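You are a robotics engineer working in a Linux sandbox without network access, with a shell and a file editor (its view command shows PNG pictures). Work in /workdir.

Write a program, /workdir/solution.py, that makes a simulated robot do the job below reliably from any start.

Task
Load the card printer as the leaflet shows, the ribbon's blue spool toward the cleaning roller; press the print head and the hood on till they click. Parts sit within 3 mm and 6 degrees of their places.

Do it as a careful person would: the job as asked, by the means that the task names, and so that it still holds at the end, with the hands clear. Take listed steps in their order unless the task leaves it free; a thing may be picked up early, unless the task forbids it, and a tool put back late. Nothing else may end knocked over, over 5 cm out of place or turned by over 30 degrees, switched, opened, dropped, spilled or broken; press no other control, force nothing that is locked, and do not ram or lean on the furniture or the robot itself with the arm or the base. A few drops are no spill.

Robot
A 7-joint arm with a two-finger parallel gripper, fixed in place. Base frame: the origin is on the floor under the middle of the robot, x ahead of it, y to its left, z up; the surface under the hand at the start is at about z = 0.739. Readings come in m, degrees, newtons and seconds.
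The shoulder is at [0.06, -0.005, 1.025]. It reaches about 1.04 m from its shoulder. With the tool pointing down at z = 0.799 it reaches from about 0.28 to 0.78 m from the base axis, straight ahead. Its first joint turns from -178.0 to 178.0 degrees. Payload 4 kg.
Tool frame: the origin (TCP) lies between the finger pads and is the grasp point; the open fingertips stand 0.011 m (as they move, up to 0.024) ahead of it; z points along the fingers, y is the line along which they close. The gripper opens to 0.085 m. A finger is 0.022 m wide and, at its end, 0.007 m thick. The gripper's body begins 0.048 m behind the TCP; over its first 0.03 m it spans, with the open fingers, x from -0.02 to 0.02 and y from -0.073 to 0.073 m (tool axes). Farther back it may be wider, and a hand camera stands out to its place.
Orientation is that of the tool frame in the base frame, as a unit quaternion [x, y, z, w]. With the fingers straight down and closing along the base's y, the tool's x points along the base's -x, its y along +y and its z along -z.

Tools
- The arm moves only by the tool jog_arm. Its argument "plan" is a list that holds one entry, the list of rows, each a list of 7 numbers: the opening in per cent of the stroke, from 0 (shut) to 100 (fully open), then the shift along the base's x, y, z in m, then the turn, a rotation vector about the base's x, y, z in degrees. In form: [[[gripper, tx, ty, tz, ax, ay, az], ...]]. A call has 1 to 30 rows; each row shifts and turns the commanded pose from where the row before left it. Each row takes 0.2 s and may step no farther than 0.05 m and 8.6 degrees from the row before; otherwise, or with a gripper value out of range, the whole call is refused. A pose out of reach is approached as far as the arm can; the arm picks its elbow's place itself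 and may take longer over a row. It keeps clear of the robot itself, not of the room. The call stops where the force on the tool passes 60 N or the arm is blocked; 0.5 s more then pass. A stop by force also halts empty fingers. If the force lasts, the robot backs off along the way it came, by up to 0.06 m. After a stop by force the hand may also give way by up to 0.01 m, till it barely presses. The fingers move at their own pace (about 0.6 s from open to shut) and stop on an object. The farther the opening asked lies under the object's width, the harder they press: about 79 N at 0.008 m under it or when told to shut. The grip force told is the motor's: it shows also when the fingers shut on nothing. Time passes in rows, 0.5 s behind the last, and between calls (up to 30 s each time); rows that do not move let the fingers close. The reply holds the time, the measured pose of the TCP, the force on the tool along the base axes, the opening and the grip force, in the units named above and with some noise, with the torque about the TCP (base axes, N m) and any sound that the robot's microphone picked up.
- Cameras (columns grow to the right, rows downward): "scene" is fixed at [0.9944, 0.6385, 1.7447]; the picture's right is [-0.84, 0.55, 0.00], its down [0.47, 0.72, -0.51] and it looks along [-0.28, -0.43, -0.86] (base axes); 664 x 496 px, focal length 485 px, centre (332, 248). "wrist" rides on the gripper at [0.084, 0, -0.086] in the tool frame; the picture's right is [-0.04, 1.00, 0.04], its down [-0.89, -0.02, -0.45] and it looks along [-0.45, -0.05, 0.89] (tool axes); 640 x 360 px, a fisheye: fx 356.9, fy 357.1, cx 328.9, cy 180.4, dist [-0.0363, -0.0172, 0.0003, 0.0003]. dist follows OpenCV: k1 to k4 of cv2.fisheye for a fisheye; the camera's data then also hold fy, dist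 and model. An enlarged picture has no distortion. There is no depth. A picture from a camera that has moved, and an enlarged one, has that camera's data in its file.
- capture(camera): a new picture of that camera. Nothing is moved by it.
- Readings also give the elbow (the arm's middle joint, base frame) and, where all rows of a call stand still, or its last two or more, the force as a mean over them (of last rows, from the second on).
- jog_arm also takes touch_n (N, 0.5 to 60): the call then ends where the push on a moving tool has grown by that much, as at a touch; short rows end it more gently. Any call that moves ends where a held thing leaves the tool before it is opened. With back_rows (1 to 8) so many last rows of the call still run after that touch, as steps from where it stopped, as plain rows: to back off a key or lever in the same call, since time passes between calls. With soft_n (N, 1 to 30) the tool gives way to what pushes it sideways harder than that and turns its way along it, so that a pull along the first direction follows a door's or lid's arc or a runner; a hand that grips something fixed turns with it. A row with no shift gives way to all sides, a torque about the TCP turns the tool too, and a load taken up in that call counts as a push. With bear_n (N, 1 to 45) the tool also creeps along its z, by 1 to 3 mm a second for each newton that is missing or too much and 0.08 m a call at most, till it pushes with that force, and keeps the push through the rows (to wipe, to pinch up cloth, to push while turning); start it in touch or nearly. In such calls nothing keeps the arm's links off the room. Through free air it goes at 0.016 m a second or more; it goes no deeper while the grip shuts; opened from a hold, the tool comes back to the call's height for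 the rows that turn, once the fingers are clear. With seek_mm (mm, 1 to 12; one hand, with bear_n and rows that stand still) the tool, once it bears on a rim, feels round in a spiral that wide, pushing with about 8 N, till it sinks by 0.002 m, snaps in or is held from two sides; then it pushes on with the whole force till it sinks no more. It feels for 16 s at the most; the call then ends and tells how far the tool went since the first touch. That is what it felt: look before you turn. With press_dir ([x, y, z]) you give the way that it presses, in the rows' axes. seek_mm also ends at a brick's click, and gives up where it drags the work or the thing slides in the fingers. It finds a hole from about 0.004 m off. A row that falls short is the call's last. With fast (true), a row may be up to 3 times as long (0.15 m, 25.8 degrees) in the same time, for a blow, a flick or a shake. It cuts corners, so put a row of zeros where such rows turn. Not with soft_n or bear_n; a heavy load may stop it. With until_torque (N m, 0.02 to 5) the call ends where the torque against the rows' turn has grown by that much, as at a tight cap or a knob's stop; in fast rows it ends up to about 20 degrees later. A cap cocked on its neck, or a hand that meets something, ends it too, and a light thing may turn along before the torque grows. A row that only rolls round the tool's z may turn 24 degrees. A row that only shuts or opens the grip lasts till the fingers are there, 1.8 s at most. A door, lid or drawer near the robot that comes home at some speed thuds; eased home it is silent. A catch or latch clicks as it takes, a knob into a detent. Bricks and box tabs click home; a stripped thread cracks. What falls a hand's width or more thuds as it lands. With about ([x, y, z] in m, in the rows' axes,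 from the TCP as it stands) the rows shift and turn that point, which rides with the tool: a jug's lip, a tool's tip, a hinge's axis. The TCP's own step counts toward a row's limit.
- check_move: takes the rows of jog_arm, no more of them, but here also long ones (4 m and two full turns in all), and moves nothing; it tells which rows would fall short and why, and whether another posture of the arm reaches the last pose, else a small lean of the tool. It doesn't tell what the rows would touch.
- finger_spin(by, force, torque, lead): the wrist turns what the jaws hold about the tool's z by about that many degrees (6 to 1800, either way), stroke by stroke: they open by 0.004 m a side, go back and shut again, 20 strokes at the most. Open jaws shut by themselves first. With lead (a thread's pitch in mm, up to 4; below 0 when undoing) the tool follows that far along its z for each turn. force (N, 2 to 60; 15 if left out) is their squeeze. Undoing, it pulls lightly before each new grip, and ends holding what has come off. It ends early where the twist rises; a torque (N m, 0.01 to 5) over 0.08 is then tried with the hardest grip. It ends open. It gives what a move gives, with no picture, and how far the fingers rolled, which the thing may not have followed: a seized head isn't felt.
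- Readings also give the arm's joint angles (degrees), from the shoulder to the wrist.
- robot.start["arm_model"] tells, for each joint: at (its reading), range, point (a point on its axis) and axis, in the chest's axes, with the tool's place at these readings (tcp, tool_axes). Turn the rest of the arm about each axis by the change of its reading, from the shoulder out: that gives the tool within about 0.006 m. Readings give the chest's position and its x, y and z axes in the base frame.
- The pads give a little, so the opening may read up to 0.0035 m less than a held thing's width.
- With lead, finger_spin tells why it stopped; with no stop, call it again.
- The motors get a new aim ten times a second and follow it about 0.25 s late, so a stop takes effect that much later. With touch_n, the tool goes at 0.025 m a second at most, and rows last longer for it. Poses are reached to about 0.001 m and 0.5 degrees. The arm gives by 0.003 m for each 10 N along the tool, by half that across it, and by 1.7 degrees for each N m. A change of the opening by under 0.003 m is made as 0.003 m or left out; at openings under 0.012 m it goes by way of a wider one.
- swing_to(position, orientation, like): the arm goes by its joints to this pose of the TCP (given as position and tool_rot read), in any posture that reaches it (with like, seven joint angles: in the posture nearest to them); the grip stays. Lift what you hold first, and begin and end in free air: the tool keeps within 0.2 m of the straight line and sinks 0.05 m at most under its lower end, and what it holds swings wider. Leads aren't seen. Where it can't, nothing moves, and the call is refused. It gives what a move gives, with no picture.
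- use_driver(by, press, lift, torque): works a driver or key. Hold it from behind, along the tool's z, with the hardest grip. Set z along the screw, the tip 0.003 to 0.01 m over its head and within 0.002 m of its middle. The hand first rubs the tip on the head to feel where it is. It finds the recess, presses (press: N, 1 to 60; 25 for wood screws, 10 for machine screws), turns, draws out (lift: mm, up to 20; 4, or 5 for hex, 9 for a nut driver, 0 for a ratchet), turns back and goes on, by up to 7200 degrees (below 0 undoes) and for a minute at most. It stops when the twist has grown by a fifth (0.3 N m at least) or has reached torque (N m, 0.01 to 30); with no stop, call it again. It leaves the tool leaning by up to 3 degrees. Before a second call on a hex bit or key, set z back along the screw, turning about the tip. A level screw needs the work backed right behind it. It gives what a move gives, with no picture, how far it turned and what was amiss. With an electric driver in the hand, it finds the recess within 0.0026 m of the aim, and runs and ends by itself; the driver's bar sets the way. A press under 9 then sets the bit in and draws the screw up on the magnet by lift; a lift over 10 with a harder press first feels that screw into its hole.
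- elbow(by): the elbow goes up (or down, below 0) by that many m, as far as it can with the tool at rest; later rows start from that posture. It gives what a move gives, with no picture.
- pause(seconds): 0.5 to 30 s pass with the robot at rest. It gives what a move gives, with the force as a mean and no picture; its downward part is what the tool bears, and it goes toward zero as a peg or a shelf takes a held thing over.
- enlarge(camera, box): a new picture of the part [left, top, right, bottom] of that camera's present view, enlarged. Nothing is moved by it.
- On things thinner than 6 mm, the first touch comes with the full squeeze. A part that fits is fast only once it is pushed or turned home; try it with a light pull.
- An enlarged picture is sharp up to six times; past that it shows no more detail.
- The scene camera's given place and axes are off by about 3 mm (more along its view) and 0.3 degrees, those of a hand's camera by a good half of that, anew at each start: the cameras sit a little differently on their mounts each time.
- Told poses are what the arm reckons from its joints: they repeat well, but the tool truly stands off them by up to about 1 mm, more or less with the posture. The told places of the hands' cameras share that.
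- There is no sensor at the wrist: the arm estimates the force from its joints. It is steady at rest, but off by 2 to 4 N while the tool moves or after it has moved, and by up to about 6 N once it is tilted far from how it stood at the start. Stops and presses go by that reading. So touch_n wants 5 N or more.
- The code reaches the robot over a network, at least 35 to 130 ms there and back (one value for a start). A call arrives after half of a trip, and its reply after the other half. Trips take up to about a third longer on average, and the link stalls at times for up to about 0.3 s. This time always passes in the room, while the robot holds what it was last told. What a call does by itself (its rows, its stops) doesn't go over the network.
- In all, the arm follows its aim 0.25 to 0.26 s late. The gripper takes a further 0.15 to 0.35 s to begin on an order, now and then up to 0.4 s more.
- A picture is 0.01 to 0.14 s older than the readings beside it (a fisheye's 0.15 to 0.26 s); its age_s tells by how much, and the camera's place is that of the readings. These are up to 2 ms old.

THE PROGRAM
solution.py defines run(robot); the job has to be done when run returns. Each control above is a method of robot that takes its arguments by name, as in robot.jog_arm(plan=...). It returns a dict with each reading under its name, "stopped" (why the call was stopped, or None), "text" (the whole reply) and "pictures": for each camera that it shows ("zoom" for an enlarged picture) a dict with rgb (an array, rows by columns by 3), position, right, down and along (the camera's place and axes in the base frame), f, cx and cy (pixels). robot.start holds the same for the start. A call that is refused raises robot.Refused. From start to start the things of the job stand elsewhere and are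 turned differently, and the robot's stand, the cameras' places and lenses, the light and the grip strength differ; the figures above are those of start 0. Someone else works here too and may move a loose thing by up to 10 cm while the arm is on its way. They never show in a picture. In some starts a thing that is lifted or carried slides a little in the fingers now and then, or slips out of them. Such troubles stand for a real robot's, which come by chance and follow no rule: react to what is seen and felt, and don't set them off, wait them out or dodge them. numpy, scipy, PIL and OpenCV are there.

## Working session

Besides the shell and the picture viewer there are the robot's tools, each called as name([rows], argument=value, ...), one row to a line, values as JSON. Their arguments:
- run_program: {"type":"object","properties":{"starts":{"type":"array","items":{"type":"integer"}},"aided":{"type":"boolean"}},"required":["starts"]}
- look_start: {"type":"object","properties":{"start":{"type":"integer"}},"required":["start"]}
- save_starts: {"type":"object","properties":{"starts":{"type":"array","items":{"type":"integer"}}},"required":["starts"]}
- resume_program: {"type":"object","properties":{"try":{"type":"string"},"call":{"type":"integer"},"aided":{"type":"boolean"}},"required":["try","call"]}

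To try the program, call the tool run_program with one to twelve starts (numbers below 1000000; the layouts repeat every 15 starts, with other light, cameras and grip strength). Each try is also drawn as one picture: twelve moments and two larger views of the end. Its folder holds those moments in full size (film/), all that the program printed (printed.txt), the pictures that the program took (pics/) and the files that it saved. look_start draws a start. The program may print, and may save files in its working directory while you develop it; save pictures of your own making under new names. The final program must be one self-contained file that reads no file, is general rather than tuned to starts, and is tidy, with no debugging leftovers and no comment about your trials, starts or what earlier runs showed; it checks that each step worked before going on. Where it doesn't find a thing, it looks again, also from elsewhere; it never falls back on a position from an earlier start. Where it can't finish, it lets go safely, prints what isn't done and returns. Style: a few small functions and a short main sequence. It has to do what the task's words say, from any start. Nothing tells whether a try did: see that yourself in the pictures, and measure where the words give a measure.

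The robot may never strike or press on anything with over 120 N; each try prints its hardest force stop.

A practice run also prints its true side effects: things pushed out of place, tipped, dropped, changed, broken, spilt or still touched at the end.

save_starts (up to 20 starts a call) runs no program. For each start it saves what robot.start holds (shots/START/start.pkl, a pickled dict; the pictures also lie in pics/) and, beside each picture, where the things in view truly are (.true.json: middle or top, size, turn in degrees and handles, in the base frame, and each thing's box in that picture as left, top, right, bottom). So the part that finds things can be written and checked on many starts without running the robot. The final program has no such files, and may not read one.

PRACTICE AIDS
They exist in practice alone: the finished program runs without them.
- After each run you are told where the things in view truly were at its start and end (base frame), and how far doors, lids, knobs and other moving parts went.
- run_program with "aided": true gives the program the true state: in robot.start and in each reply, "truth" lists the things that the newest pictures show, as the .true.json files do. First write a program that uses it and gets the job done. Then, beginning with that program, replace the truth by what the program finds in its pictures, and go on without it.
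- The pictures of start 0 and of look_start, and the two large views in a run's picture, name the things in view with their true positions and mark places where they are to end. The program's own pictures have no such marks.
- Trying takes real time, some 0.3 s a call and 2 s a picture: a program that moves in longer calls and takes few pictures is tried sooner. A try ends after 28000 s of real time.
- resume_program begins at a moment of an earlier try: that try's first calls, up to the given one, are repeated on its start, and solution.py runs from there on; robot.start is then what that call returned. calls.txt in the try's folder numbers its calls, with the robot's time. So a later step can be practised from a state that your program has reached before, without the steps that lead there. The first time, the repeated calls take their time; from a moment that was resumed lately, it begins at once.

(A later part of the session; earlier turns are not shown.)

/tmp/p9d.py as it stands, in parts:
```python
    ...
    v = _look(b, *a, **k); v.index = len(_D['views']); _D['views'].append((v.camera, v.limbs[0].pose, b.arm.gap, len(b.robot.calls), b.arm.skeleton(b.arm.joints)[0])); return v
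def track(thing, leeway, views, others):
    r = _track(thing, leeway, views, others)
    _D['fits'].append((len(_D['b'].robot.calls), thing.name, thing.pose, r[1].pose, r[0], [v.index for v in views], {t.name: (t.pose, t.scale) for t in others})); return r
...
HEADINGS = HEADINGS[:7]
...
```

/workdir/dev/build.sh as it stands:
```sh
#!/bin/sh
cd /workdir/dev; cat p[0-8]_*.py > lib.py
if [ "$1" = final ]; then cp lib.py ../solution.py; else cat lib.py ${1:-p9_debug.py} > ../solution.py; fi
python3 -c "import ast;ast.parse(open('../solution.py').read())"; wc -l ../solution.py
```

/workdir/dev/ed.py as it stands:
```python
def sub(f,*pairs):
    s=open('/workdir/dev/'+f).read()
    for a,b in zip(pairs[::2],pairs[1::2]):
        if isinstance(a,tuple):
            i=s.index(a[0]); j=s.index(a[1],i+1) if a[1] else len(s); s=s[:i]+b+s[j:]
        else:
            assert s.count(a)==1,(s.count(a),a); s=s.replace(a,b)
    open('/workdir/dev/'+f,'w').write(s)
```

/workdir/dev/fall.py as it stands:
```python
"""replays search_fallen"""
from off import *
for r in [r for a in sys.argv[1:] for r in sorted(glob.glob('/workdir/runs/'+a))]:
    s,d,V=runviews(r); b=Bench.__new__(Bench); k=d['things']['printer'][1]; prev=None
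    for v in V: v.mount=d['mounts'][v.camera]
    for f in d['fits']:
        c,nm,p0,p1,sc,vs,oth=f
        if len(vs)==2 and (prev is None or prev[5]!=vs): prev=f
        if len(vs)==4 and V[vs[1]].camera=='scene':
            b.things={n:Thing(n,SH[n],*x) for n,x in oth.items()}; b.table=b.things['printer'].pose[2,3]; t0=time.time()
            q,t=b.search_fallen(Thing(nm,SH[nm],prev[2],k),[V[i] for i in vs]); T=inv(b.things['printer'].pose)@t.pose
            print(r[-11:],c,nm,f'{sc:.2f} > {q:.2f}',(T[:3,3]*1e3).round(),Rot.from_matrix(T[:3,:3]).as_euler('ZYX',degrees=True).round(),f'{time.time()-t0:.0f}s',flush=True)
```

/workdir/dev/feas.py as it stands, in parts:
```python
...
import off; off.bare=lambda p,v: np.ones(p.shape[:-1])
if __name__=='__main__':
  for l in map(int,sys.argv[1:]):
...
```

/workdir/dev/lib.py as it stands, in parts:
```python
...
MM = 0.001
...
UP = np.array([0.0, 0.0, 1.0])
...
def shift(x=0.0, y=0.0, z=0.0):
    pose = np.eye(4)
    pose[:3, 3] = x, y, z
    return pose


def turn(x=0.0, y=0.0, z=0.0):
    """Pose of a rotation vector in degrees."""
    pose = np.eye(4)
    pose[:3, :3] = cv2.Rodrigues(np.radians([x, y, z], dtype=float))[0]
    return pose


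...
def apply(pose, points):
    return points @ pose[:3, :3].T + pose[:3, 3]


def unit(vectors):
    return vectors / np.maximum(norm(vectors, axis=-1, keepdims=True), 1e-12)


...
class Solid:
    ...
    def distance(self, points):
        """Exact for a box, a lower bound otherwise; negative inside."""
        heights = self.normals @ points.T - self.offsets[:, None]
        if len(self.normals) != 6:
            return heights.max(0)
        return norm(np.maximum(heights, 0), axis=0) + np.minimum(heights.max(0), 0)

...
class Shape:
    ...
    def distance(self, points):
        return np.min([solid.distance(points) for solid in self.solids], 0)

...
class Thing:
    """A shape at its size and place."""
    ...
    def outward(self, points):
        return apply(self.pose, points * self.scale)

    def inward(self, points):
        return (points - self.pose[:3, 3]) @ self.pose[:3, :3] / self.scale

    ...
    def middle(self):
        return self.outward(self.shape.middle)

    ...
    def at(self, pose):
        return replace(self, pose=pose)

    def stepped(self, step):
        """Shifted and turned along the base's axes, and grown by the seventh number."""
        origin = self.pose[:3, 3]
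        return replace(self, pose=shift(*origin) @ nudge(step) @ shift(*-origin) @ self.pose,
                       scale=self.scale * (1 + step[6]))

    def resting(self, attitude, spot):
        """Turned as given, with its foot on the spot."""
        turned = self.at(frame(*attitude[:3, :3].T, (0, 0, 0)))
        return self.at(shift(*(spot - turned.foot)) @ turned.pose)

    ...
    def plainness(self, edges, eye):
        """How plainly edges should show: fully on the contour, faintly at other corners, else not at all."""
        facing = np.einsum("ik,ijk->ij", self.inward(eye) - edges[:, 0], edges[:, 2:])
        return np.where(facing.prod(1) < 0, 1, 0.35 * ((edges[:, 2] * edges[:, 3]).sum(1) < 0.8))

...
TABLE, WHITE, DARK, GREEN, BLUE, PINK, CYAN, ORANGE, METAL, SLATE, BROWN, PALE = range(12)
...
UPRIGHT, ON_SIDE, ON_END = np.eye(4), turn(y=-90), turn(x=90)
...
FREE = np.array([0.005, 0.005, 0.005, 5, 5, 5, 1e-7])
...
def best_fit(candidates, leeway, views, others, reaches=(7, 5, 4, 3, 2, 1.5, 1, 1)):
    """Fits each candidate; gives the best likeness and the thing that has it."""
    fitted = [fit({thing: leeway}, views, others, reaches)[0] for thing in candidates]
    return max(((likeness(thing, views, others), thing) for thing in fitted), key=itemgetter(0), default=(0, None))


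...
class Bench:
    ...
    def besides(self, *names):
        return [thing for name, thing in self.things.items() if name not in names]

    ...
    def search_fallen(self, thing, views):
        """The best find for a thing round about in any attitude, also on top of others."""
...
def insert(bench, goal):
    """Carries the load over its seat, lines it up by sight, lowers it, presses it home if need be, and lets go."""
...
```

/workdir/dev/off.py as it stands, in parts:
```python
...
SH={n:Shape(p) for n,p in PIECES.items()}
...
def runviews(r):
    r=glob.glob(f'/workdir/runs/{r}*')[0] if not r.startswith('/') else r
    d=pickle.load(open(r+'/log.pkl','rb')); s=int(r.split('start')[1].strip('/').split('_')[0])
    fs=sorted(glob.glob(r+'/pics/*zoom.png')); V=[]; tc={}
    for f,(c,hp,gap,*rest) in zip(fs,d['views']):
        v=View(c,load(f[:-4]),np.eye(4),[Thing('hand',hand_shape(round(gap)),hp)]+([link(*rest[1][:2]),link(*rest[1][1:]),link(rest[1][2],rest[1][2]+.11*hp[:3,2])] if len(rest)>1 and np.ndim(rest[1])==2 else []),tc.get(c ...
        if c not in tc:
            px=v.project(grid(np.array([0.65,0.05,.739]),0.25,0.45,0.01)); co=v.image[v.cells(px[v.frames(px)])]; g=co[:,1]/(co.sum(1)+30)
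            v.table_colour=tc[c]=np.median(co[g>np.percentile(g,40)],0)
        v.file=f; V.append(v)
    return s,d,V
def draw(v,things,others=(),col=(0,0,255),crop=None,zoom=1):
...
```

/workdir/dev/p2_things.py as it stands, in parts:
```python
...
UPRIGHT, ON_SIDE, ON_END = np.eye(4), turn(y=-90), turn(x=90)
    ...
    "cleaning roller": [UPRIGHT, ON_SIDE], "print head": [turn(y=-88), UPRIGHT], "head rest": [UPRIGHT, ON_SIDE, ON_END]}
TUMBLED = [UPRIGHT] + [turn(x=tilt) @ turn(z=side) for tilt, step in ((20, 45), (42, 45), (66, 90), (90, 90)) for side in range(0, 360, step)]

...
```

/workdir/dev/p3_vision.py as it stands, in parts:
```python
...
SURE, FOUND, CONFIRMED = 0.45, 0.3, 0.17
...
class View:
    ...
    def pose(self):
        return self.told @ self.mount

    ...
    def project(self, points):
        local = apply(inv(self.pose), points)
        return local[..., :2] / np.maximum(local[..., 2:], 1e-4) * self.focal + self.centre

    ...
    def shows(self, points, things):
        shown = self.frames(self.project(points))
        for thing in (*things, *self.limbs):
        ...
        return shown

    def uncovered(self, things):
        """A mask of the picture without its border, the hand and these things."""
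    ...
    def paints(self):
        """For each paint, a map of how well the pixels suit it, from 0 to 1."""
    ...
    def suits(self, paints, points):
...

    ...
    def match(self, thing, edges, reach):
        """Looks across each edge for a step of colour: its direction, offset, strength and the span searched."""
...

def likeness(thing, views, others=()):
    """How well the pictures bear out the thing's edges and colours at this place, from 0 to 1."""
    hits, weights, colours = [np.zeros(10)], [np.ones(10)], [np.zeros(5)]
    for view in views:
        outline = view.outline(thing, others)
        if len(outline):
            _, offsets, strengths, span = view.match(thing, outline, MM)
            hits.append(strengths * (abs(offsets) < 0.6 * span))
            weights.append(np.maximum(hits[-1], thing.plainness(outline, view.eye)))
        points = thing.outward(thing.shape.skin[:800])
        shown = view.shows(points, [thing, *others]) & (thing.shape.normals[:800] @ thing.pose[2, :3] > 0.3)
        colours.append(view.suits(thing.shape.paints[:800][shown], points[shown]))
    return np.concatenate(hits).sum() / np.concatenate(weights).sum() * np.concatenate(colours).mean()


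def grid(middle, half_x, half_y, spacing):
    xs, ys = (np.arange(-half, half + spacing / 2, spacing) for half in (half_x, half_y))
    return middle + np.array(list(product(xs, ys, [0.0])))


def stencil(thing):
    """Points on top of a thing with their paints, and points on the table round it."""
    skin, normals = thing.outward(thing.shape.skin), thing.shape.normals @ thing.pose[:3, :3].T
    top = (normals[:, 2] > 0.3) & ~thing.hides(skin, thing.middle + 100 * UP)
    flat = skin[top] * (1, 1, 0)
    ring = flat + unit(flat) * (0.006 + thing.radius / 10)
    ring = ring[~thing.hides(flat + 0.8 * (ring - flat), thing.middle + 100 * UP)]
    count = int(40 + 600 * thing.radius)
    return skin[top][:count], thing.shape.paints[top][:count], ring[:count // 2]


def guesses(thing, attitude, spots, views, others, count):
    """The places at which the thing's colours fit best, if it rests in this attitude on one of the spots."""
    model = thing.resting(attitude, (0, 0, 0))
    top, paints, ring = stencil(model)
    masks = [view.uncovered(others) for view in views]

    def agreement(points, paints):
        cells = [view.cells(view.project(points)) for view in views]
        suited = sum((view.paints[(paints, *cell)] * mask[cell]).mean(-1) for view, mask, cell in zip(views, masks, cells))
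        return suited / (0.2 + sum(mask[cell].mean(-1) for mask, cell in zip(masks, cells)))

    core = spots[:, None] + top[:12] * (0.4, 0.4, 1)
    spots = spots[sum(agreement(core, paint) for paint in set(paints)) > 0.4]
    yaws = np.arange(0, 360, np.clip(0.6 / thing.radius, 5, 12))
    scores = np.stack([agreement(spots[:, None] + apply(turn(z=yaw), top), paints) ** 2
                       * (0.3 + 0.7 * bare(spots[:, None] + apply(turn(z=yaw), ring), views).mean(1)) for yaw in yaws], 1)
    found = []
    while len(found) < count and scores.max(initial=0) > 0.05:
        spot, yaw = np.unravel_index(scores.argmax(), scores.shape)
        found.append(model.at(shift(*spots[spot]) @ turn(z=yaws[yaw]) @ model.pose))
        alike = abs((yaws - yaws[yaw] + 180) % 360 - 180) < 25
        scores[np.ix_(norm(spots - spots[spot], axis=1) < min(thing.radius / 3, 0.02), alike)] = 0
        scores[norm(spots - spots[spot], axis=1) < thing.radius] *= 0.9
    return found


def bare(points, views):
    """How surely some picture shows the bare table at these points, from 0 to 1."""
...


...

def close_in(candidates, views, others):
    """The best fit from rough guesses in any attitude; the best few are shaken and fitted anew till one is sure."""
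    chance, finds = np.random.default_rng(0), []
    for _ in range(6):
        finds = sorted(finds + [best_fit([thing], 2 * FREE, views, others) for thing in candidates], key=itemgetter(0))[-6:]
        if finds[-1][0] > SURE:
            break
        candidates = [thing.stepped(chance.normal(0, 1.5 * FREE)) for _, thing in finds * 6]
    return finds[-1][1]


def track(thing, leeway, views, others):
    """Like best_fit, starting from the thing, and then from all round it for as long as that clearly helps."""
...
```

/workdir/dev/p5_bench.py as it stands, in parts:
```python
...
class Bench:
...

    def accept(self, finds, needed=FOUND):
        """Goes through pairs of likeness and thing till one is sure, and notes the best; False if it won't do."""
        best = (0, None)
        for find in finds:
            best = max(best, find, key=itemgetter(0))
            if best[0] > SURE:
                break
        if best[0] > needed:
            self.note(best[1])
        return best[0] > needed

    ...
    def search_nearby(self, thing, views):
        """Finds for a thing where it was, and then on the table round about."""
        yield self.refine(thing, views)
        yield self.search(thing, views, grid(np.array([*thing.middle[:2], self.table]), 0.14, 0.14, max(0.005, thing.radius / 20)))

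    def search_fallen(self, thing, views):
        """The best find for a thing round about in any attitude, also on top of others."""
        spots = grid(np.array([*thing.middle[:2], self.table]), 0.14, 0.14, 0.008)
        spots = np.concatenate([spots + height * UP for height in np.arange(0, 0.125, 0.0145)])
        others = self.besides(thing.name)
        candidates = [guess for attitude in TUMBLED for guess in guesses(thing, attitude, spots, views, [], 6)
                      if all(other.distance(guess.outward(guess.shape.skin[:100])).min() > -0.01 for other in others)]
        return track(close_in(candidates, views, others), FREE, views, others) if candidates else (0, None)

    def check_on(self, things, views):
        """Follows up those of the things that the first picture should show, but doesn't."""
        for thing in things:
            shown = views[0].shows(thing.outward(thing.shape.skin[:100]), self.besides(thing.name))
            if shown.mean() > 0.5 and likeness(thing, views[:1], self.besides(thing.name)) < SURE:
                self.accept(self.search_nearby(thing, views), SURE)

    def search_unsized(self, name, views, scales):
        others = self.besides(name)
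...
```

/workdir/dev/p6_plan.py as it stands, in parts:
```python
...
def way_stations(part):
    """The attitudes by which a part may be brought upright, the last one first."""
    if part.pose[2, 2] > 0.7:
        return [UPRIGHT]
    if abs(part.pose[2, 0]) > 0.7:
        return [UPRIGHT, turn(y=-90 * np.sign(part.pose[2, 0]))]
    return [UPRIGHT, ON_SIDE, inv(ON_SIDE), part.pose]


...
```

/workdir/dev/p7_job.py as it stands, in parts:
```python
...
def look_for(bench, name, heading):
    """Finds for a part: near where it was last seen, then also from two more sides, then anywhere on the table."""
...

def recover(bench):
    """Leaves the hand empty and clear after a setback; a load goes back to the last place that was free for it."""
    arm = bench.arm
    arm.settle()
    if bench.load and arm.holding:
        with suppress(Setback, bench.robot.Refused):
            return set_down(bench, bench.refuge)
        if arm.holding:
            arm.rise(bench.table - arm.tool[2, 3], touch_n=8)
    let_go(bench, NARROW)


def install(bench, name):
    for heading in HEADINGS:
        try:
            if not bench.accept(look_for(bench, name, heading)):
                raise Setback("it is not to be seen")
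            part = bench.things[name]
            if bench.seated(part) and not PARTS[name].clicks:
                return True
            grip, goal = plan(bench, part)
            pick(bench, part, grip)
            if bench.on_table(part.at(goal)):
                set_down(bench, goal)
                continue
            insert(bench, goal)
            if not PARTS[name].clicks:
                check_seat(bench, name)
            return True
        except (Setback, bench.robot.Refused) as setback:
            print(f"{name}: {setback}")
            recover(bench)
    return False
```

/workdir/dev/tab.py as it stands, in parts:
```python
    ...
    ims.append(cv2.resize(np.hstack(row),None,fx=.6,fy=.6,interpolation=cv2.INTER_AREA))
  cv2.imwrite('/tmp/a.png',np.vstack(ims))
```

run_program(starts=[24,25,27,29,30])

```text
start 24: the program ran to its end; ended at 883 s after 359 calls; force stops 0; side effects: none; picture: runs/021_start24/film.png
truly, at the start (base frame, m): cleaning roller middle [0.663, 0.292, 0.768], turned 86.0 degrees; ribbon cassette middle [0.89, -0.319, 0.776], turned 112.0 degrees; blank card stack middle [0.476, -0.302, 0.763], turned -28.0 degrees; card weight middle [0.574, 0.355, 0.758], turned -156.0 degrees; card catcher middle [0.657, 0.112, 0.762], turned -156.0 degrees; print head middle [0.442, 0.052, 0.753], turned 178.0 degrees; printer hood middle [0.455, -0.568, 0.772], turned 46.0 degrees
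truly, at the end (base frame, m): blank card stack middle [0.649, -0.032, 0.806], turned 87.0 degrees; card weight middle [0.651, -0.029, 0.841], turned 81.0 degrees; card catcher middle [0.685, 0.072, 0.762], turned -102.0 degrees; printer hood middle [0.64, -0.173, 0.856], turned 87.0 degrees; card printer middle [0.64, -0.175, 0.79], turned -93.0 degrees; card printer leaflet middle [0.882, 0.042, 0.879], turned -92.0 degrees
ribbon cassette: TEST DROP @86 [-39.  -6.  40.]
print head: TEST DROP @141 [-30. -19.   6.]
card stack: it no longer lies where it was seen
card stack: TEST DROP @243 [  6. -15.  21.]
card weight: TEST DROP @298 [-16.   1.  18.]
card weight: it can't be reached
card weight: it can't be reached
card weight: it can't be reached
card weight: it can't be reached
card weight: it can't be reached
card weight: it can't be reached
Not done: card weight, card catcher

start 25: the program ran to its end; ended at 993 s after 415 calls; force stops 0; side effects: cp cards was dropped, not set down; cp hood was dropped, not set down; cp weight was dropped, not set down; picture: runs/021_start25/film.png
truly, at the start (base frame, m): cleaning roller middle [0.516, 0.036, 0.76], turned -122.0 degrees; ribbon cassette middle [0.72, 0.749, 0.769], turned 80.0 degrees; blank card stack middle [0.643, -0.138, 0.754], turned 144.0 degrees; card weight middle [0.708, 0.594, 0.749], turned -132.0 degrees; card catcher middle [0.507, 0.236, 0.753], turned 60.0 degrees; print head middle [0.417, -0.12, 0.744], turned 10.0 degrees; printer hood middle [0.42, 0.532, 0.764], turned -109.0 degrees; card printer leaflet middle [0.346, 0.174, 0.862], turned 86.0 degrees; print head rest middle [0.523, -0.077, 0.744], turned 92.0 degrees; card printer middle [0.699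, 0.266, 0.783], turned 64.0 degrees
truly, at the end (base frame, m): blank card stack middle [0.633, 0.129, 0.801], turned -116.0 degrees; card weight middle [0.649, 0.119, 0.838], turned -122.0 degrees; card catcher middle [0.507, 0.236, 0.753], turned 60.0 degrees; printer hood middle [0.698, 0.265, 0.855], turned -115.0 degrees; card printer middle [0.699, 0.266, 0.783], turned 64.0 degrees; card printer leaflet middle [0.346, 0.174, 0.862], turned 86.0 degrees
hood: TEST DROP @226 [ 8. 15. 19.]
card stack: TEST DROP @290 [-24.  -7.  16.]
card weight: TEST DROP @355 [-7. -2. 22.]
card weight: it can't be reached
card weight: it can't be reached
card weight: it can't be reached
card weight: it can't be reached
card weight: it can't be reached
card weight: it can't be reached
Not done: card weight, card catcher

start 27: the program ran to its end; ended at 885 s after 361 calls; force stops 0; side effects: none; picture: runs/021_start27/film.png
truly, at the start (base frame, m): cleaning roller middle [0.464, 0.076, 0.772], turned -83.0 degrees; ribbon cassette middle [0.791, -0.339, 0.78], turned -74.0 degrees; blank card stack middle [0.636, -0.388, 0.767], turned -18.0 degrees; card weight middle [0.457, 0.293, 0.762], turned 5.0 degrees; card catcher middle [0.68, 0.162, 0.766], turned 34.0 degrees; print head middle [0.735, 0.366, 0.758], turned 13.0 degrees; printer hood middle [0.476, -0.522, 0.776], turned 180.0 degrees; card printer middle [0.61, -0.126, 0.793], turned -95.0 degrees
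truly, at the end (base frame, m): blank card stack middle [0.621, 0.013, 0.81], turned 85.0 degrees; card weight middle [0.595, 0.186, 0.764], turned 109.0 degrees; card catcher middle [0.681, 0.163, 0.766], turned 34.0 degrees; printer hood middle [0.61, -0.124, 0.858], turned -95.0 degrees; card printer middle [0.61, -0.126, 0.793], turned -95.0 degrees
hood: TEST DROP @157 [19.  0. 20.]
hood: the arm was stopped on its way: the held thing left the tool; the commanded pose is now the measured one
card stack: TEST DROP @246 [ 1.  6. 21.]
card weight: TEST DROP @300 [-23.  -2.  16.]
card weight: it can't be reached
card weight: it can't be reached
card weight: it can't be reached
card weight: it can't be reached
card weight: it can't be reached
card weight: it can't be reached
Not done: card weight, card catcher

start 29: the program ran to its end; ended at 728 s after 239 calls; force stops 0; side effects: none; picture: runs/021_start29/film.png
truly, at the start (base frame, m): cleaning roller middle [0.397, -0.237, 0.76], turned 110.0 degrees; ribbon cassette middle [0.489, 0.585, 0.768], turned -17.0 degrees; blank card stack middle [0.777, -0.052, 0.754], turned -105.0 degrees; card weight middle [0.619, -0.289, 0.749], turned 79.0 degrees; card catcher middle [0.59, 0.472, 0.753], turned -150.0 degrees; print head middle [0.477, -0.018, 0.744], turned -10.0 degrees; printer hood middle [0.371, 0.426, 0.764], turned -173.0 degrees; print head rest middle [0.518, -0.231, 0.744], turned 59.0 degrees; card printer leaflet middle [0.321, 0.011, 0.859], turned 96.0 degrees
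truly, at the end (base frame, m): cleaning roller middle [0.717, 0.166, 0.821], turned 150.0 degrees; ribbon cassette middle [0.698, 0.469, 0.771], turned 55.0 degrees; blank card stack middle [0.777, -0.052, 0.754], turned -105.0 degrees; card weight middle [0.619, -0.289, 0.749], turned 79.0 degrees; card catcher middle [0.589, 0.473, 0.753], turned -148.0 degrees; print head middle [0.477, -0.018, 0.744], turned -10.0 degrees; printer hood middle [0.371, 0.426, 0.764], turned -173.0 degrees; card printer middle [0.652, 0.203, 0.783], turned 150.0 degrees
cleaning roller: TEST DROP @52 [-10.   6.  18.]
ribbon cassette: TEST DROP @145 [ 10. -12.  20.]
ribbon cassette: it no longer lies where it was seen
ribbon cassette: it can't be reached
ribbon cassette: it can't be reached
ribbon cassette: it can't be reached
ribbon cassette: it can't be reached
ribbon cassette: it can't be reached
Not done: ribbon cassette, print head, hood, card stack, card weight, card catcher

start 30: the program ran to its end; ended at 609 s after 214 calls; force stops 0; side effects: none; picture: runs/021_start30/film.png
truly, at the start (base frame, m): cleaning roller middle [0.701, -0.131, 0.765], turned -118.0 degrees; ribbon cassette middle [0.704, 0.598, 0.773], turned -156.0 degrees; blank card stack middle [0.513, -0.125, 0.759], turned 173.0 degrees; card weight middle [0.822, 0.33, 0.754], turned -168.0 degrees; card catcher middle [0.695, -0.294, 0.758], turned 100.0 degrees; print head middle [0.51, 0.018, 0.749], turned -29.0 degrees; printer hood middle [0.469, 0.399, 0.769], turned -129.0 degrees; card printer leaflet middle [0.343, 0.055, 0.863], turned 88.0 degrees
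truly, at the end (base frame, m): cleaning roller middle [0.701, 0.076, 0.826], turned -72.0 degrees; ribbon cassette middle [0.673, 0.161, 0.82], turned 108.0 degrees; blank card stack middle [0.513, -0.125, 0.759], turned 173.0 degrees; card weight middle [0.822, 0.33, 0.754], turned -168.0 degrees; card catcher middle [0.695, -0.294, 0.758], turned 100.0 degrees; print head middle [0.676, 0.178, 0.832], turned 94.0 degrees; printer hood middle [0.469, 0.399, 0.769], turned -129.0 degrees; card printer middle [0.678, 0.147, 0.788], turned 108.0 degrees; card printer leaflet middle [0.343, 0.055, 0.863], turned 88.0 degrees
cleaning roller: TEST DROP @53 [-11.   0.  18.]
print head: TEST DROP @146 [ 4. -1. 21.]
print head: it can't be reached
print head: it can't be reached
print head: it can't be reached
print head: it can't be reached
print head: it can't be reached
print head: it can't be reached
Not done: print head, hood, card stack, card weight, card catcher
```

```bash
cd /workdir/dev && cat > last.py <<'EOF'
"""last sure fit of each run"""
from off import *
ims=[]
for r in [r for a in sys.argv[1:] for r in sorted(glob.glob('/workdir/runs/'+a))]:
    s,d,V=runviews(r); Z=256
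    for v in V: v.mount=d['mounts'][v.camera]
    c,nm,p0,p1,sc,vs,oth=d['fits'][-1]
    t=Thing(nm,SH[nm],p1,d['things']['printer'][1]); O=[Thing(n,SH[n],*x) for n,x in oth.items()]; T=inv(oth['printer'][0])@p1
    print(r[-11:],c,nm,f'{sc:.2f}',(T[:3,3]*1e3).round(),Rot.from_matrix(T[:3,:3]).as_euler('ZYX',degrees=True).round())
    col_=[]
    for i in vs[:2]:
        v=V[i]; crop=int(np.clip(2*t.radius*v.focal/norm(t.middle-v.eye),40,v.size.min()//2))
        im=draw(v,[t],O,crop=crop,zoom=Z/2/crop); cv2.putText(im,f'{s} {nm} {sc:.2f}',(3,14),0,.45,(0,255,255),1); col_.append(cv2.resize(im,(Z,Z)))
    ims.append(np.vstack((col_*2)[:2]))
cv2.imwrite('/tmp/a.png',np.hstack(ims))
EOF
python3 last.py '021*'
```

```text
021_start24 353 card weight 0.58 [-148.  -44.   27.] [92. 43.  2.]
021_start25 409 card weight 0.56 [-68.  76.  48.] [  6. -87.  84.]
021_start27 355 card weight 0.60 [-63. -54.  12.] [-178.   -3.   40.]
021_start29 233 ribbon cassette 0.52 [ 45. -50.   1.] [179.   1.  87.]
021_start30 208 print head 0.45 [-99. -68.   4.] [-90. -20.   0.]
```

View /tmp/a.png

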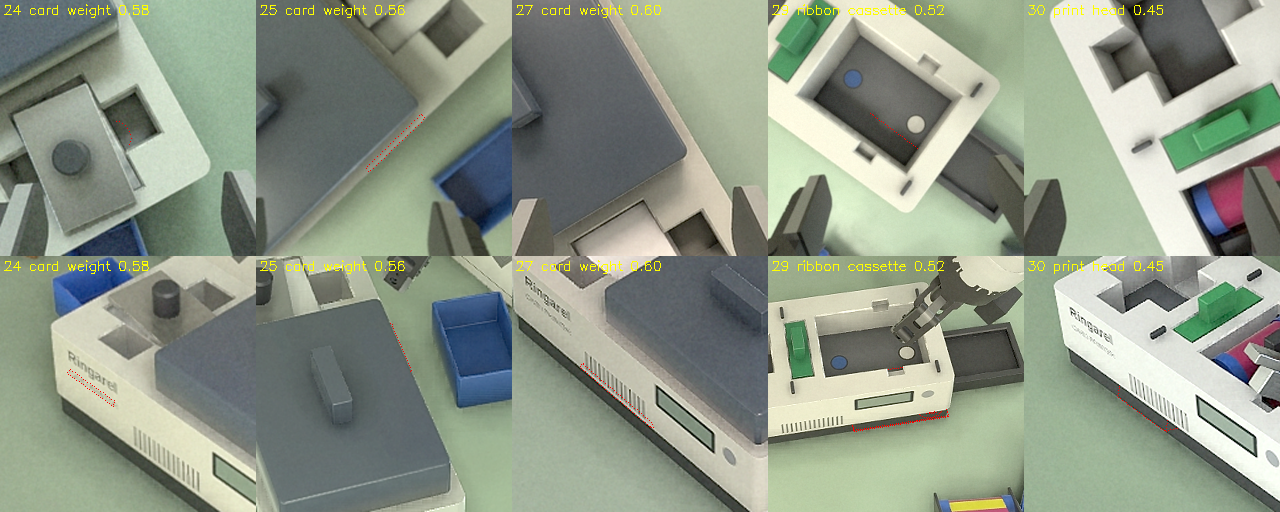

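```bash
cd /workdir/dev && python3 - <<'EOF'
from ed import sub
sub('p3_vision.py',('def likeness','def grid'),'''def likeness(thing, views, others=()):
    """How well the pictures bear out the thing's edges and colours at this place, from 0 to 1.

    A place counts for little if hardly any of the thing would show there, or if it lies within another thing.
    """
    skin = thing.outward(thing.shape.skin[:800])
    upward = thing.shape.normals[:800] @ thing.pose[2, :3] > 0.3
    hits, weights, colours = [np.zeros(10)], [np.ones(10)], [np.zeros(5)]
    for view in views:
        outline = view.outline(thing, others)
        if len(outline):
            _, offsets, strengths, span = view.match(thing, outline, MM)
            hits.append(strengths * (abs(offsets) < 0.6 * span))
            weights.append(np.maximum(hits[-1], thing.plainness(outline, view.eye)))
        shown = view.shows(skin[upward], [thing, *others])
        colours.append(view.suits(thing.shape.paints[:800][upward][shown], skin[upward][shown]))
    hits, weights, colours = map(np.concatenate, (hits, weights, colours))
    buried = sum((other.distance(skin[:200], MM) < -2 * MM).mean() for other in others)
    return hits.sum() / weights.sum() * colours.sum() / max(len(colours), len(views) * upward.sum() / 5) / (1 + 10 * buried)


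''')
sub('p5_bench.py','''self.table]), 0.14, 0.14, max(0.005''','''self.table]), 0.2, 0.2, max(0.005''')
sub('fall.py',"    s,d,V=runviews(r);","    n=0; s,d,V=runviews(r);","        if len(vs)==4 and V[vs[1]].camera=='scene':\n","        if len(vs)==4 and V[vs[1]].camera=='scene' and n<3:\n            n+=1\n")
EOF
./build.sh /tmp/p9d.py
export OMP_NUM_THREADS=1 OPENBLAS_NUM_THREADS=1; (timeout 1500 python3 fall.py '021_start2[457]' > /tmp/m1.txt 2>&1 &  timeout 1500 python3 fall.py 021_start30 021_start29 > /tmp/m2.txt 2>&1; wait); cat /tmp/m1.txt /tmp/m2.txt
```

```text
1388 ../solution.py
Still running in the background as job /tmp/bash_jobs.1000/e8bbb6205186 (pid 5724).
```

```bash
cat /tmp/bash_jobs.1000/e8bbb6205186/rc 2>/dev/null; pgrep -af fall.py; cat /tmp/m1.txt /tmp/m2.txt
```

```text
0
021_start24 313 card weight 0.54 > 0.60 [-279.  123.   35.] [-179.    2.   72.] 96s
021_start25 369 card weight 0.59 > 0.39 [-124.  -11.  120.] [90.  5. 31.] 114s
021_start27 172 hood 0.62 > 0.62 [188. -27.  29.] [106. -16.  -1.] 85s
021_start27 198 hood 0.71 > 0.71 [191. -26.  26.] [108. -14.  -4.] 75s
021_start27 315 card weight 0.62 > 0.44 [-147.   44.   83.] [ 0.  1. -6.] 42s
021_start30 68 cleaning roller 0.84 > 0.84 [-112.    5.   89.] [-8.  1.  0.] 24s
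021_start30 162 print head 0.49 > 0.30 [  5.  42. 148.] [ 78.   3. -35.] 107s
021_start30 176 print head 0.57 > 0.36 [-145.   15.   98.] [-152.  -47.   36.] 94s
021_start29 66 cleaning roller 0.77 > 0.48 [-116.   59.   92.] [173.  57.   2.] 17s
021_start29 159 ribbon cassette 0.33 > 0.22 [  93. -257.   33.] [-96. -48.   2.] 201s
021_start29 191 ribbon cassette 0.45 > 0.17 [  97. -266.    7.] [-95.  11.   9.] 198s
```

```bash
cd /workdir/dev && cat > fall.py <<'EOF'
"""replays search_fallen: fall.py case numbers"""
from off import *
CASES=[('020_start19',102),('020_start19',127),('020_start22',139),('020_start22',236),('020_start22',411),('021_start24',313),('021_start25',369),('021_start27',172),('021_start27',315),('021_start30',68),('021_start30',162),('021_start29',66),('021_start29',159)]
TRUE={5:((.651,-.029,.841),81),6:((.649,.119,.838),-122),8:((.595,.186,.764),109),10:((.676,.178,.832),94),12:((.698,.469,.771),55)}
def case(i):
    s,d,V=runviews(CASES[i][0]); b=Bench.__new__(Bench); k=d['things']['printer'][1]
    for v in V: v.mount=d['mounts'][v.camera]
    c,nm,p0,p1,sc,vs,oth=[f for f in d['fits'] if f[0]==CASES[i][1] and len(f[5])==4][0]
    prev=[f for f in d['fits'] if f[5]==vs[:2] and f[1]==nm][0]
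    b.things={n:Thing(n,SH[n],*x) for n,x in oth.items()}; b.table=b.things['printer'].pose[2,3]; b.table_axes,b.table_spans=d['axes'],d['spans']; b.scale=k
    return b,Thing(nm,SH[nm],prev[2],k),[V[i] for i in vs],Thing(nm,SH[nm],p1,k),sc
def show(b,t): T=inv(b.things['printer'].pose)@t.pose; return f"{(b.things['printer'].inward(t.middle)*1e3).round()} {Rot.from_matrix(T[:3,:3]).as_euler('ZYX',degrees=True).round()}"
def tile(b,t,views,label,Z=256):
    o=[]
    for v in views:
        crop=int(np.clip(1.7*t.radius*v.focal/norm(t.middle-v.eye),40,v.size.min()//2)); im=cv2.resize(draw(v,[t],b.besides(),crop=crop,zoom=Z/2/crop),(Z,Z)); cv2.putText(im,label,(3,14),0,.45,(0,255,255),1); o.append(im)
    return np.vstack(o)
if __name__=='__main__':
  for i in map(int,sys.argv[1:]):
    b,t0_,views,old,sc=case(i); t0=time.time()
    q,t=b.search_fallen(t0_,views); true=np.array(TRUE[i][0]) if i in TRUE else old.middle
    print(i,t.name,f'{sc:.2f} > {q:.2f}',show(b,t),f'off {norm(t.middle-true)*1e3:.0f} away {norm((t0_.middle-true)[:2])*1e3:.0f} {time.time()-t0:.0f}s',flush=True)
    cv2.imwrite(f'/tmp/f{i}.png',tile(b,t,views[:2],f'{i} {q:.2f}'))
EOF
cat > /tmp/t.py <<'EOF'
import sys; sys.path.insert(0,'/workdir/dev')
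from fall import *
ims=[]
for i,(m,yaw) in TRUE.items():
    b,t0,views,old,sc=case(i); C=[]
    for a in [UPRIGHT]+[turn(**{k:v}) for k in 'xy' for v in (-90,-60,-30,-12,12,30,60,90,130,-130)]:
        t=t0.at(turn(z=yaw)@a); C.append(t.at(shift(*(np.array(m)-t.middle))@t.pose))
    q,t=best_fit(C,FREE,views,b.besides()); print(i,t.name,round(q,2),show(b,t),round(norm(t.middle-m)*1e3),[round(likeness(t,[v],b.besides()),2) for v in views],round(norm((t0.middle-m)[:2])*1e3))
    ims.append(tile(b,t,views[:2],f'{i} {q:.2f}'))
cv2.imwrite('/tmp/a.png',np.hstack(ims))
EOF
python3 /tmp/t.py | sed 's/np.float64//g'
```

```text
5 card weight 0.83 [-152.    3.  101.] [175.  -3.  -0.] 1 [(0.83), (0.72), (0.82), (0.76)] 4
6 card weight 0.82 [-151.  -19.  101.] [174.  -1.   7.] 1 [(0.78), (0.85), (0.71), (0.79)] 85
8 card weight 0.23 [-334.  -41.   18.] [-156.   -0. -132.] 2 [(0.28), (0.57), (0.12), (0.17)] 102
10 print head 0.47 [29. -6. 88.] [-14.   1. -32.] 3 [(0.4), (0.44), (0.43), (0.49)] 13
12 ribbon cassette 0.18 [  92. -250.   36.] [-95.  -1.   8.] 1 [(0.28), (0.1), (0.15), (0.15)] 143
```

View /tmp/a.png

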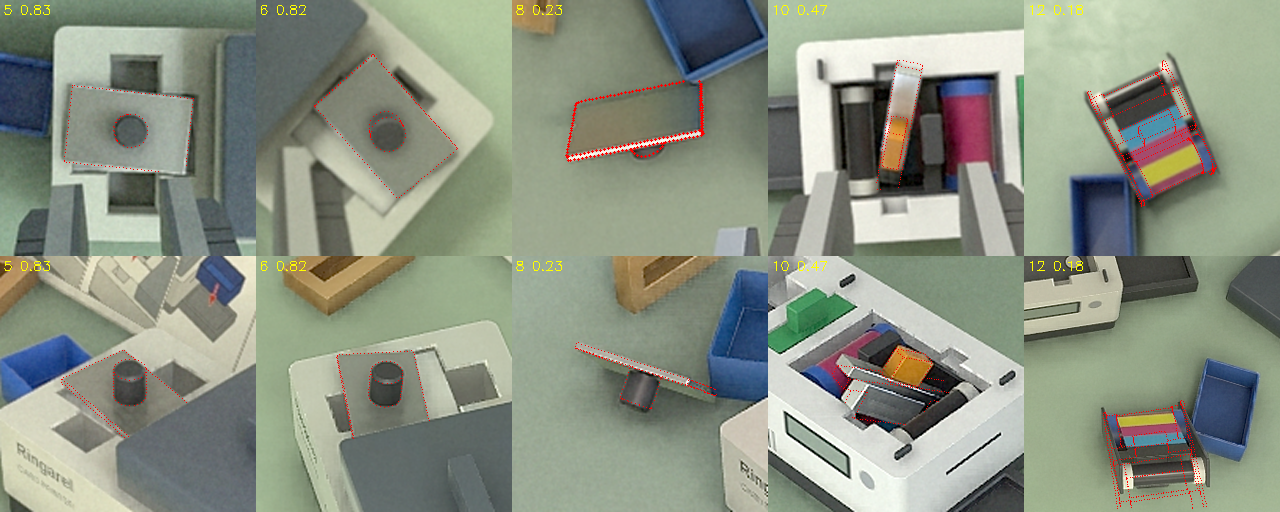

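```bash
cd /workdir/dev && python3 - <<'EOF'
from ed import sub
sub('p3_vision.py',
'''    """Points on top of a thing with their paints, and points on the table round it."""''',
'''    """Points on top of a thing with their paints, the rarer ones favoured, and points on the table round it."""''',
'''    count = int(40 + 600 * thing.radius)
    return skin[top][:count], thing.shape.paints[top][:count], ring[:count // 2]
''','''    count, paints = int(40 + 600 * thing.radius), thing.shape.paints[top]
    chosen = np.argsort(np.arange(len(paints)) * np.sqrt(np.bincount(paints)[paints]))[:count]
    return skin[top][chosen], paints[chosen], ring[:count // 2]
''',
('def guesses','    found = []'),'''def guesses(thing, attitude, spots, views, others, count, apart=0.7):
    """The places at which the thing's colours fit best, if it rests in this attitude on one of the spots.

    The share apart of a place's score goes by how bare the table is round it.
    """
    model = thing.resting(attitude, (0, 0, 0))
    top, paints, ring = stencil(model)
    masks = [view.uncovered(others) for view in views]

    def agreement(points, paints):
        cells = [view.cells(view.project(points)) for view in views]
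        suited = sum((view.paints[(paints, *cell)] * mask[cell]).mean(-1) for view, mask, cell in zip(views, masks, cells))
        return suited / (0.2 + sum(mask[cell].mean(-1) for mask, cell in zip(masks, cells)))

    def score(yaw):
        surround = bare(spots[:, None] + apply(turn(z=yaw), ring), views).mean(1) if apart else 1
        return agreement(spots[:, None] + apply(turn(z=yaw), top), paints) ** 2 * (1 - apart + apart * surround)

    core = spots[:, None] + top[:12] * (0.4, 0.4, 1)
    spots = spots[sum(agreement(core, paint) for paint in set(paints)) > 0.4]
    yaws = np.arange(0, 360, np.clip(0.6 / thing.radius, 5, 12))
    scores = np.stack([score(yaw) for yaw in yaws], 1)
''',
('def close_in','def track'),'''def close_in(candidates, views, others):
    """The best fit from rough guesses in any attitude; the best few are shaken and fitted anew while in doubt."""
    chance, finds = np.random.default_rng(0), []
    for enough in np.linspace(0.8, SURE, 6):
        finds = sorted(finds + [best_fit([thing], 2 * FREE, views, others) for thing in candidates], key=itemgetter(0))[-6:]
        if finds[-1][0] > enough:
            break
        candidates = [thing.stepped(chance.normal(0, 1.5 * FREE)) for _, thing in finds * 6]
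    return finds[-1][1]


''')
sub('p5_bench.py',('    def search_fallen','    def check_on'),'''    def search_fallen(self, thing, views):
        """The best find for a thing round about in any attitude, also on top of others."""
        others = self.besides(thing.name)

        def room(points):
            return np.min([other.distance(points) for other in others], 0)

        spots = grid(np.array([*thing.middle[:2], self.table]), 0.18, 0.18, 0.008)
        raised = np.concatenate([spots + height * UP for height in np.arange(0.011, 0.125, 0.011)])
        spots = np.r_[spots, raised[room(raised) < thing.radius / 3]]
        spots = spots[room(spots + 0.03 * UP) > 0]
        candidates = [guess for attitude in TUMBLED
                      for guess in guesses(thing, attitude, spots, views, [], 20 if attitude is UPRIGHT else 5, apart=0)
                      if (room(guess.outward(guess.shape.skin[:100])) < -5 * MM).mean() < 0.15]
        return track(close_in(candidates, views, others), FREE, views, others) if candidates else (0, None)

''',
'''    def accept(self, finds, needed=FOUND):
        """Goes through pairs of likeness and thing till one is sure, and notes the best; False if it won't do."""''',
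'''    def accept(self, finds, needed=FOUND, enough=SURE):
        """Goes through pairs of likeness and thing till one is good enough, and notes the best; False if it won't do."""''',
'            if best[0] > SURE:\n','            if best[0] > enough:\n')
sub('p2_things.py','''TUMBLED = [UPRIGHT] + [turn(x=tilt) @ turn(z=side) for tilt, step in ((20, 45), (42, 45), (66, 90), (90, 90)) for side in range(0, 360, step)]''',
'''TUMBLED = [UPRIGHT] + [turn(x=tilt) @ turn(z=side) for tilt, step in ((20, 45), (42, 45), (66, 90), (90, 90), (135, 90), (180, 360))
                       for side in range(0, 360, step)]''')
sub('p6_plan.py','''    return [UPRIGHT, ON_SIDE, inv(ON_SIDE), part.pose]
''','''    leaning = turn(*35 * unit(np.cross(part.pose[2, :3], UP)))
    return [UPRIGHT, leaning, ON_SIDE, inv(ON_SIDE), part.pose]
''')
sub('p7_job.py','''def install(bench, name):
    for heading in HEADINGS:
        try:
            if not bench.accept(look_for(bench, name, heading)):''','''def install(bench, name):
    """Brings a part to its seat, looking more closely after each setback; False if that can't be done."""
    enough = SURE
    for heading in HEADINGS:
        try:
            if not bench.accept(look_for(bench, name, heading), enough=enough):''','''            recover(bench)
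    return False
''','''            recover(bench)
            enough += 0.1
    return False
''')
EOF
./build.sh /tmp/p9d.py
export OMP_NUM_THREADS=1 OPENBLAS_NUM_THREADS=1; (timeout 560 python3 fall.py 5 6 8 11 > /tmp/m1.txt 2>&1 &  timeout 560 python3 fall.py 10 2 9 4 > /tmp/m2.txt 2>&1; wait); cat /tmp/m1.txt /tmp/m2.txt
```

```text
1407 ../solution.py
5 card weight 0.54 > 0.83 [-152.    2.  100.] [175.  -3.  -2.] off 1 away 4 58s
6 card weight 0.59 > 0.45 [-151.  -19.  101.] [31.  7. -5.] off 1 away 85 73s
8 card weight 0.62 > 0.47 [-152.   -3.  104.] [  4. -40. 168.] off 192 away 102 40s
11 cleaning roller 0.77 > 0.77 [-137.   62.  100.] [ -7. -79.  -1.] off 0 away 35 19s
10 print head 0.49 > 0.63 [29. -7. 91.] [-14.  -0. -41.] off 1 away 13 67s
2 print head 0.72 > 0.75 [ 74. 124.  12.] [ 87.  82. -14.] off 1 away 138 74s
9 cleaning roller 0.84 > 0.84 [-110.    5.  112.] [172.  -1.  -0.] off 0 away 0 20s
4 card catcher 0.72 > 0.73 [246. -60.  30.] [-44.  17.   1.] off 0 away 37 17s
```

```bash
cd /workdir/dev && python3 -c "
import cv2,numpy as np
cv2.imwrite('/tmp/a.png',np.hstack([cv2.imread(f'/tmp/f{i}.png') for i in (6,8,10,2,11)]))"
```

```text
(no output)
```

View /tmp/a.png

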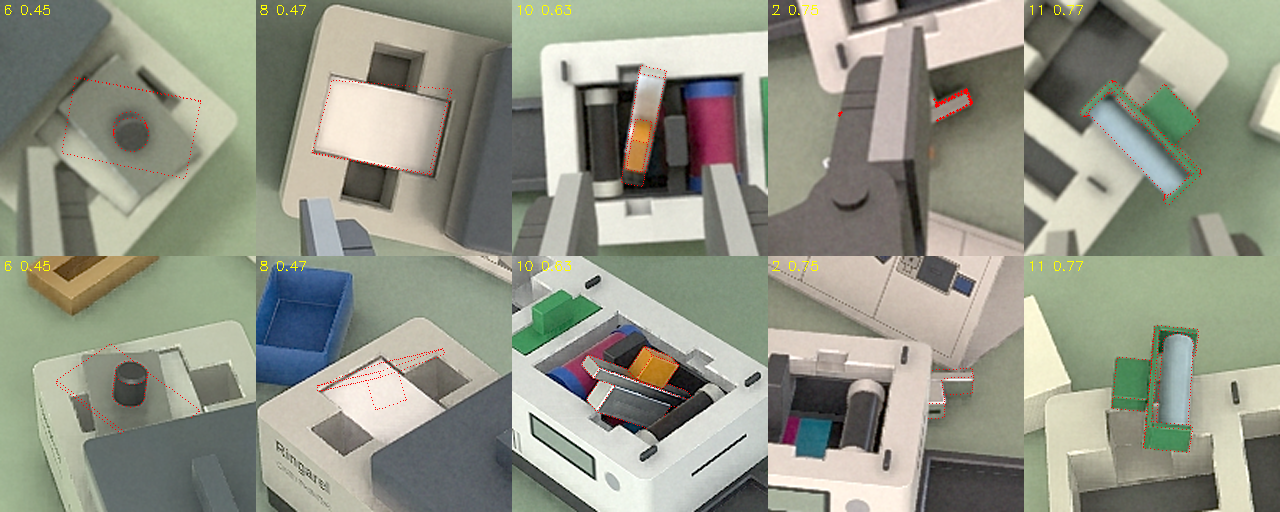

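```bash
cd /workdir/dev && python3 - <<'EOF'
from ed import sub
sub('p3_vision.py','chance.normal(0, 1.5 * FREE)','chance.normal(0, FREE * (1.5, 1.5, 1.5, 1.5, 1.5, 4, 0))',
'''    skin = thing.outward(thing.shape.skin[:800])
    upward = thing.shape.normals[:800] @ thing.pose[2, :3] > 0.3
''','''    unshaded = np.flatnonzero((thing.shape.normals[:800] @ thing.pose[2, :3] > 0.3) | (thing.shape.paints[:800] == DARK))
    skin, paints = thing.outward(thing.shape.skin), thing.shape.paints
''','''        shown = view.shows(skin[upward], [thing, *others])
        colours.append(view.suits(thing.shape.paints[:800][upward][shown], skin[upward][shown]))
''','''        shown = unshaded[view.shows(skin[unshaded], [thing, *others])]
        colours.append(view.suits(paints[shown], skin[shown]))
''','len(views) * upward.sum() / 5','len(views) * len(unshaded) / 6')
EOF
./build.sh /tmp/p9d.py
export OMP_NUM_THREADS=1 OPENBLAS_NUM_THREADS=1; cat > lk2.py <<'EOF'
from off import *
R={}
for r in [r for a in sys.argv[1:] for r in sorted(glob.glob('/workdir/runs/'+a))]:
    s,d,V=runviews(r); k=d['things']['printer'][1]
    for v in V: v.mount=d['mounts'][v.camera]
    for c,nm,p0,p1,sc,vs,oth in d['fits']:
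        if sc>.3: R.setdefault(nm,[]).append((sc,likeness(Thing(nm,SH[nm],p1,k),[V[i] for i in vs],[Thing(n,SH[n],*x) for n,x in oth.items()])))
    R.setdefault('P',[]).extend((0,likeness(Thing('p',SH['printer'],*d['fits'][0][6]['printer']),[v])) for v in V[7:13])
for n,x in R.items(): print(n,len(x),np.percentile(x,(0,10,50),axis=0).T.round(2).tolist())
EOF
(timeout 560 python3 fall.py 6 8 0 > /tmp/m1.txt 2>&1 &  timeout 560 python3 lk2.py '019*' '020_start1[78]' > /tmp/m2.txt 2>&1; wait); cat /tmp/m1.txt /tmp/m2.txt
```

```text
1407 ../solution.py
6 card weight 0.59 > 0.82 [-151.  -19.  100.] [-5.  2. -7.] off 1 away 85 74s
8 card weight 0.62 > 0.46 [-151.   -3.  102.] [ -1. -40. 168.] off 192 away 102 40s
0 ribbon cassette 0.25 > 0.66 [ 22.   2. 118.] [ 27. -24. -32.] off 7 away 36 186s
hood 36 [[0.51, 0.6, 0.71], [0.51, 0.58, 0.69]]
ribbon cassette 44 [[0.6, 0.63, 0.69], [0.48, 0.57, 0.68]]
card catcher 37 [[0.41, 0.54, 0.63], [0.41, 0.54, 0.63]]
card stack 42 [[0.32, 0.7, 0.83], [0.32, 0.7, 0.83]]
card weight 41 [[0.52, 0.61, 0.75], [0.55, 0.63, 0.76]]
print head 60 [[0.35, 0.55, 0.73], [0.35, 0.55, 0.73]]
cleaning roller 35 [[0.47, 0.68, 0.75], [0.47, 0.68, 0.75]]
head rest 5 [[0.79, 0.81, 0.88], [0.79, 0.81, 0.88]]
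P 30 [[0.0, 0.0, 0.0], [0.71, 0.75, 0.8]]
```

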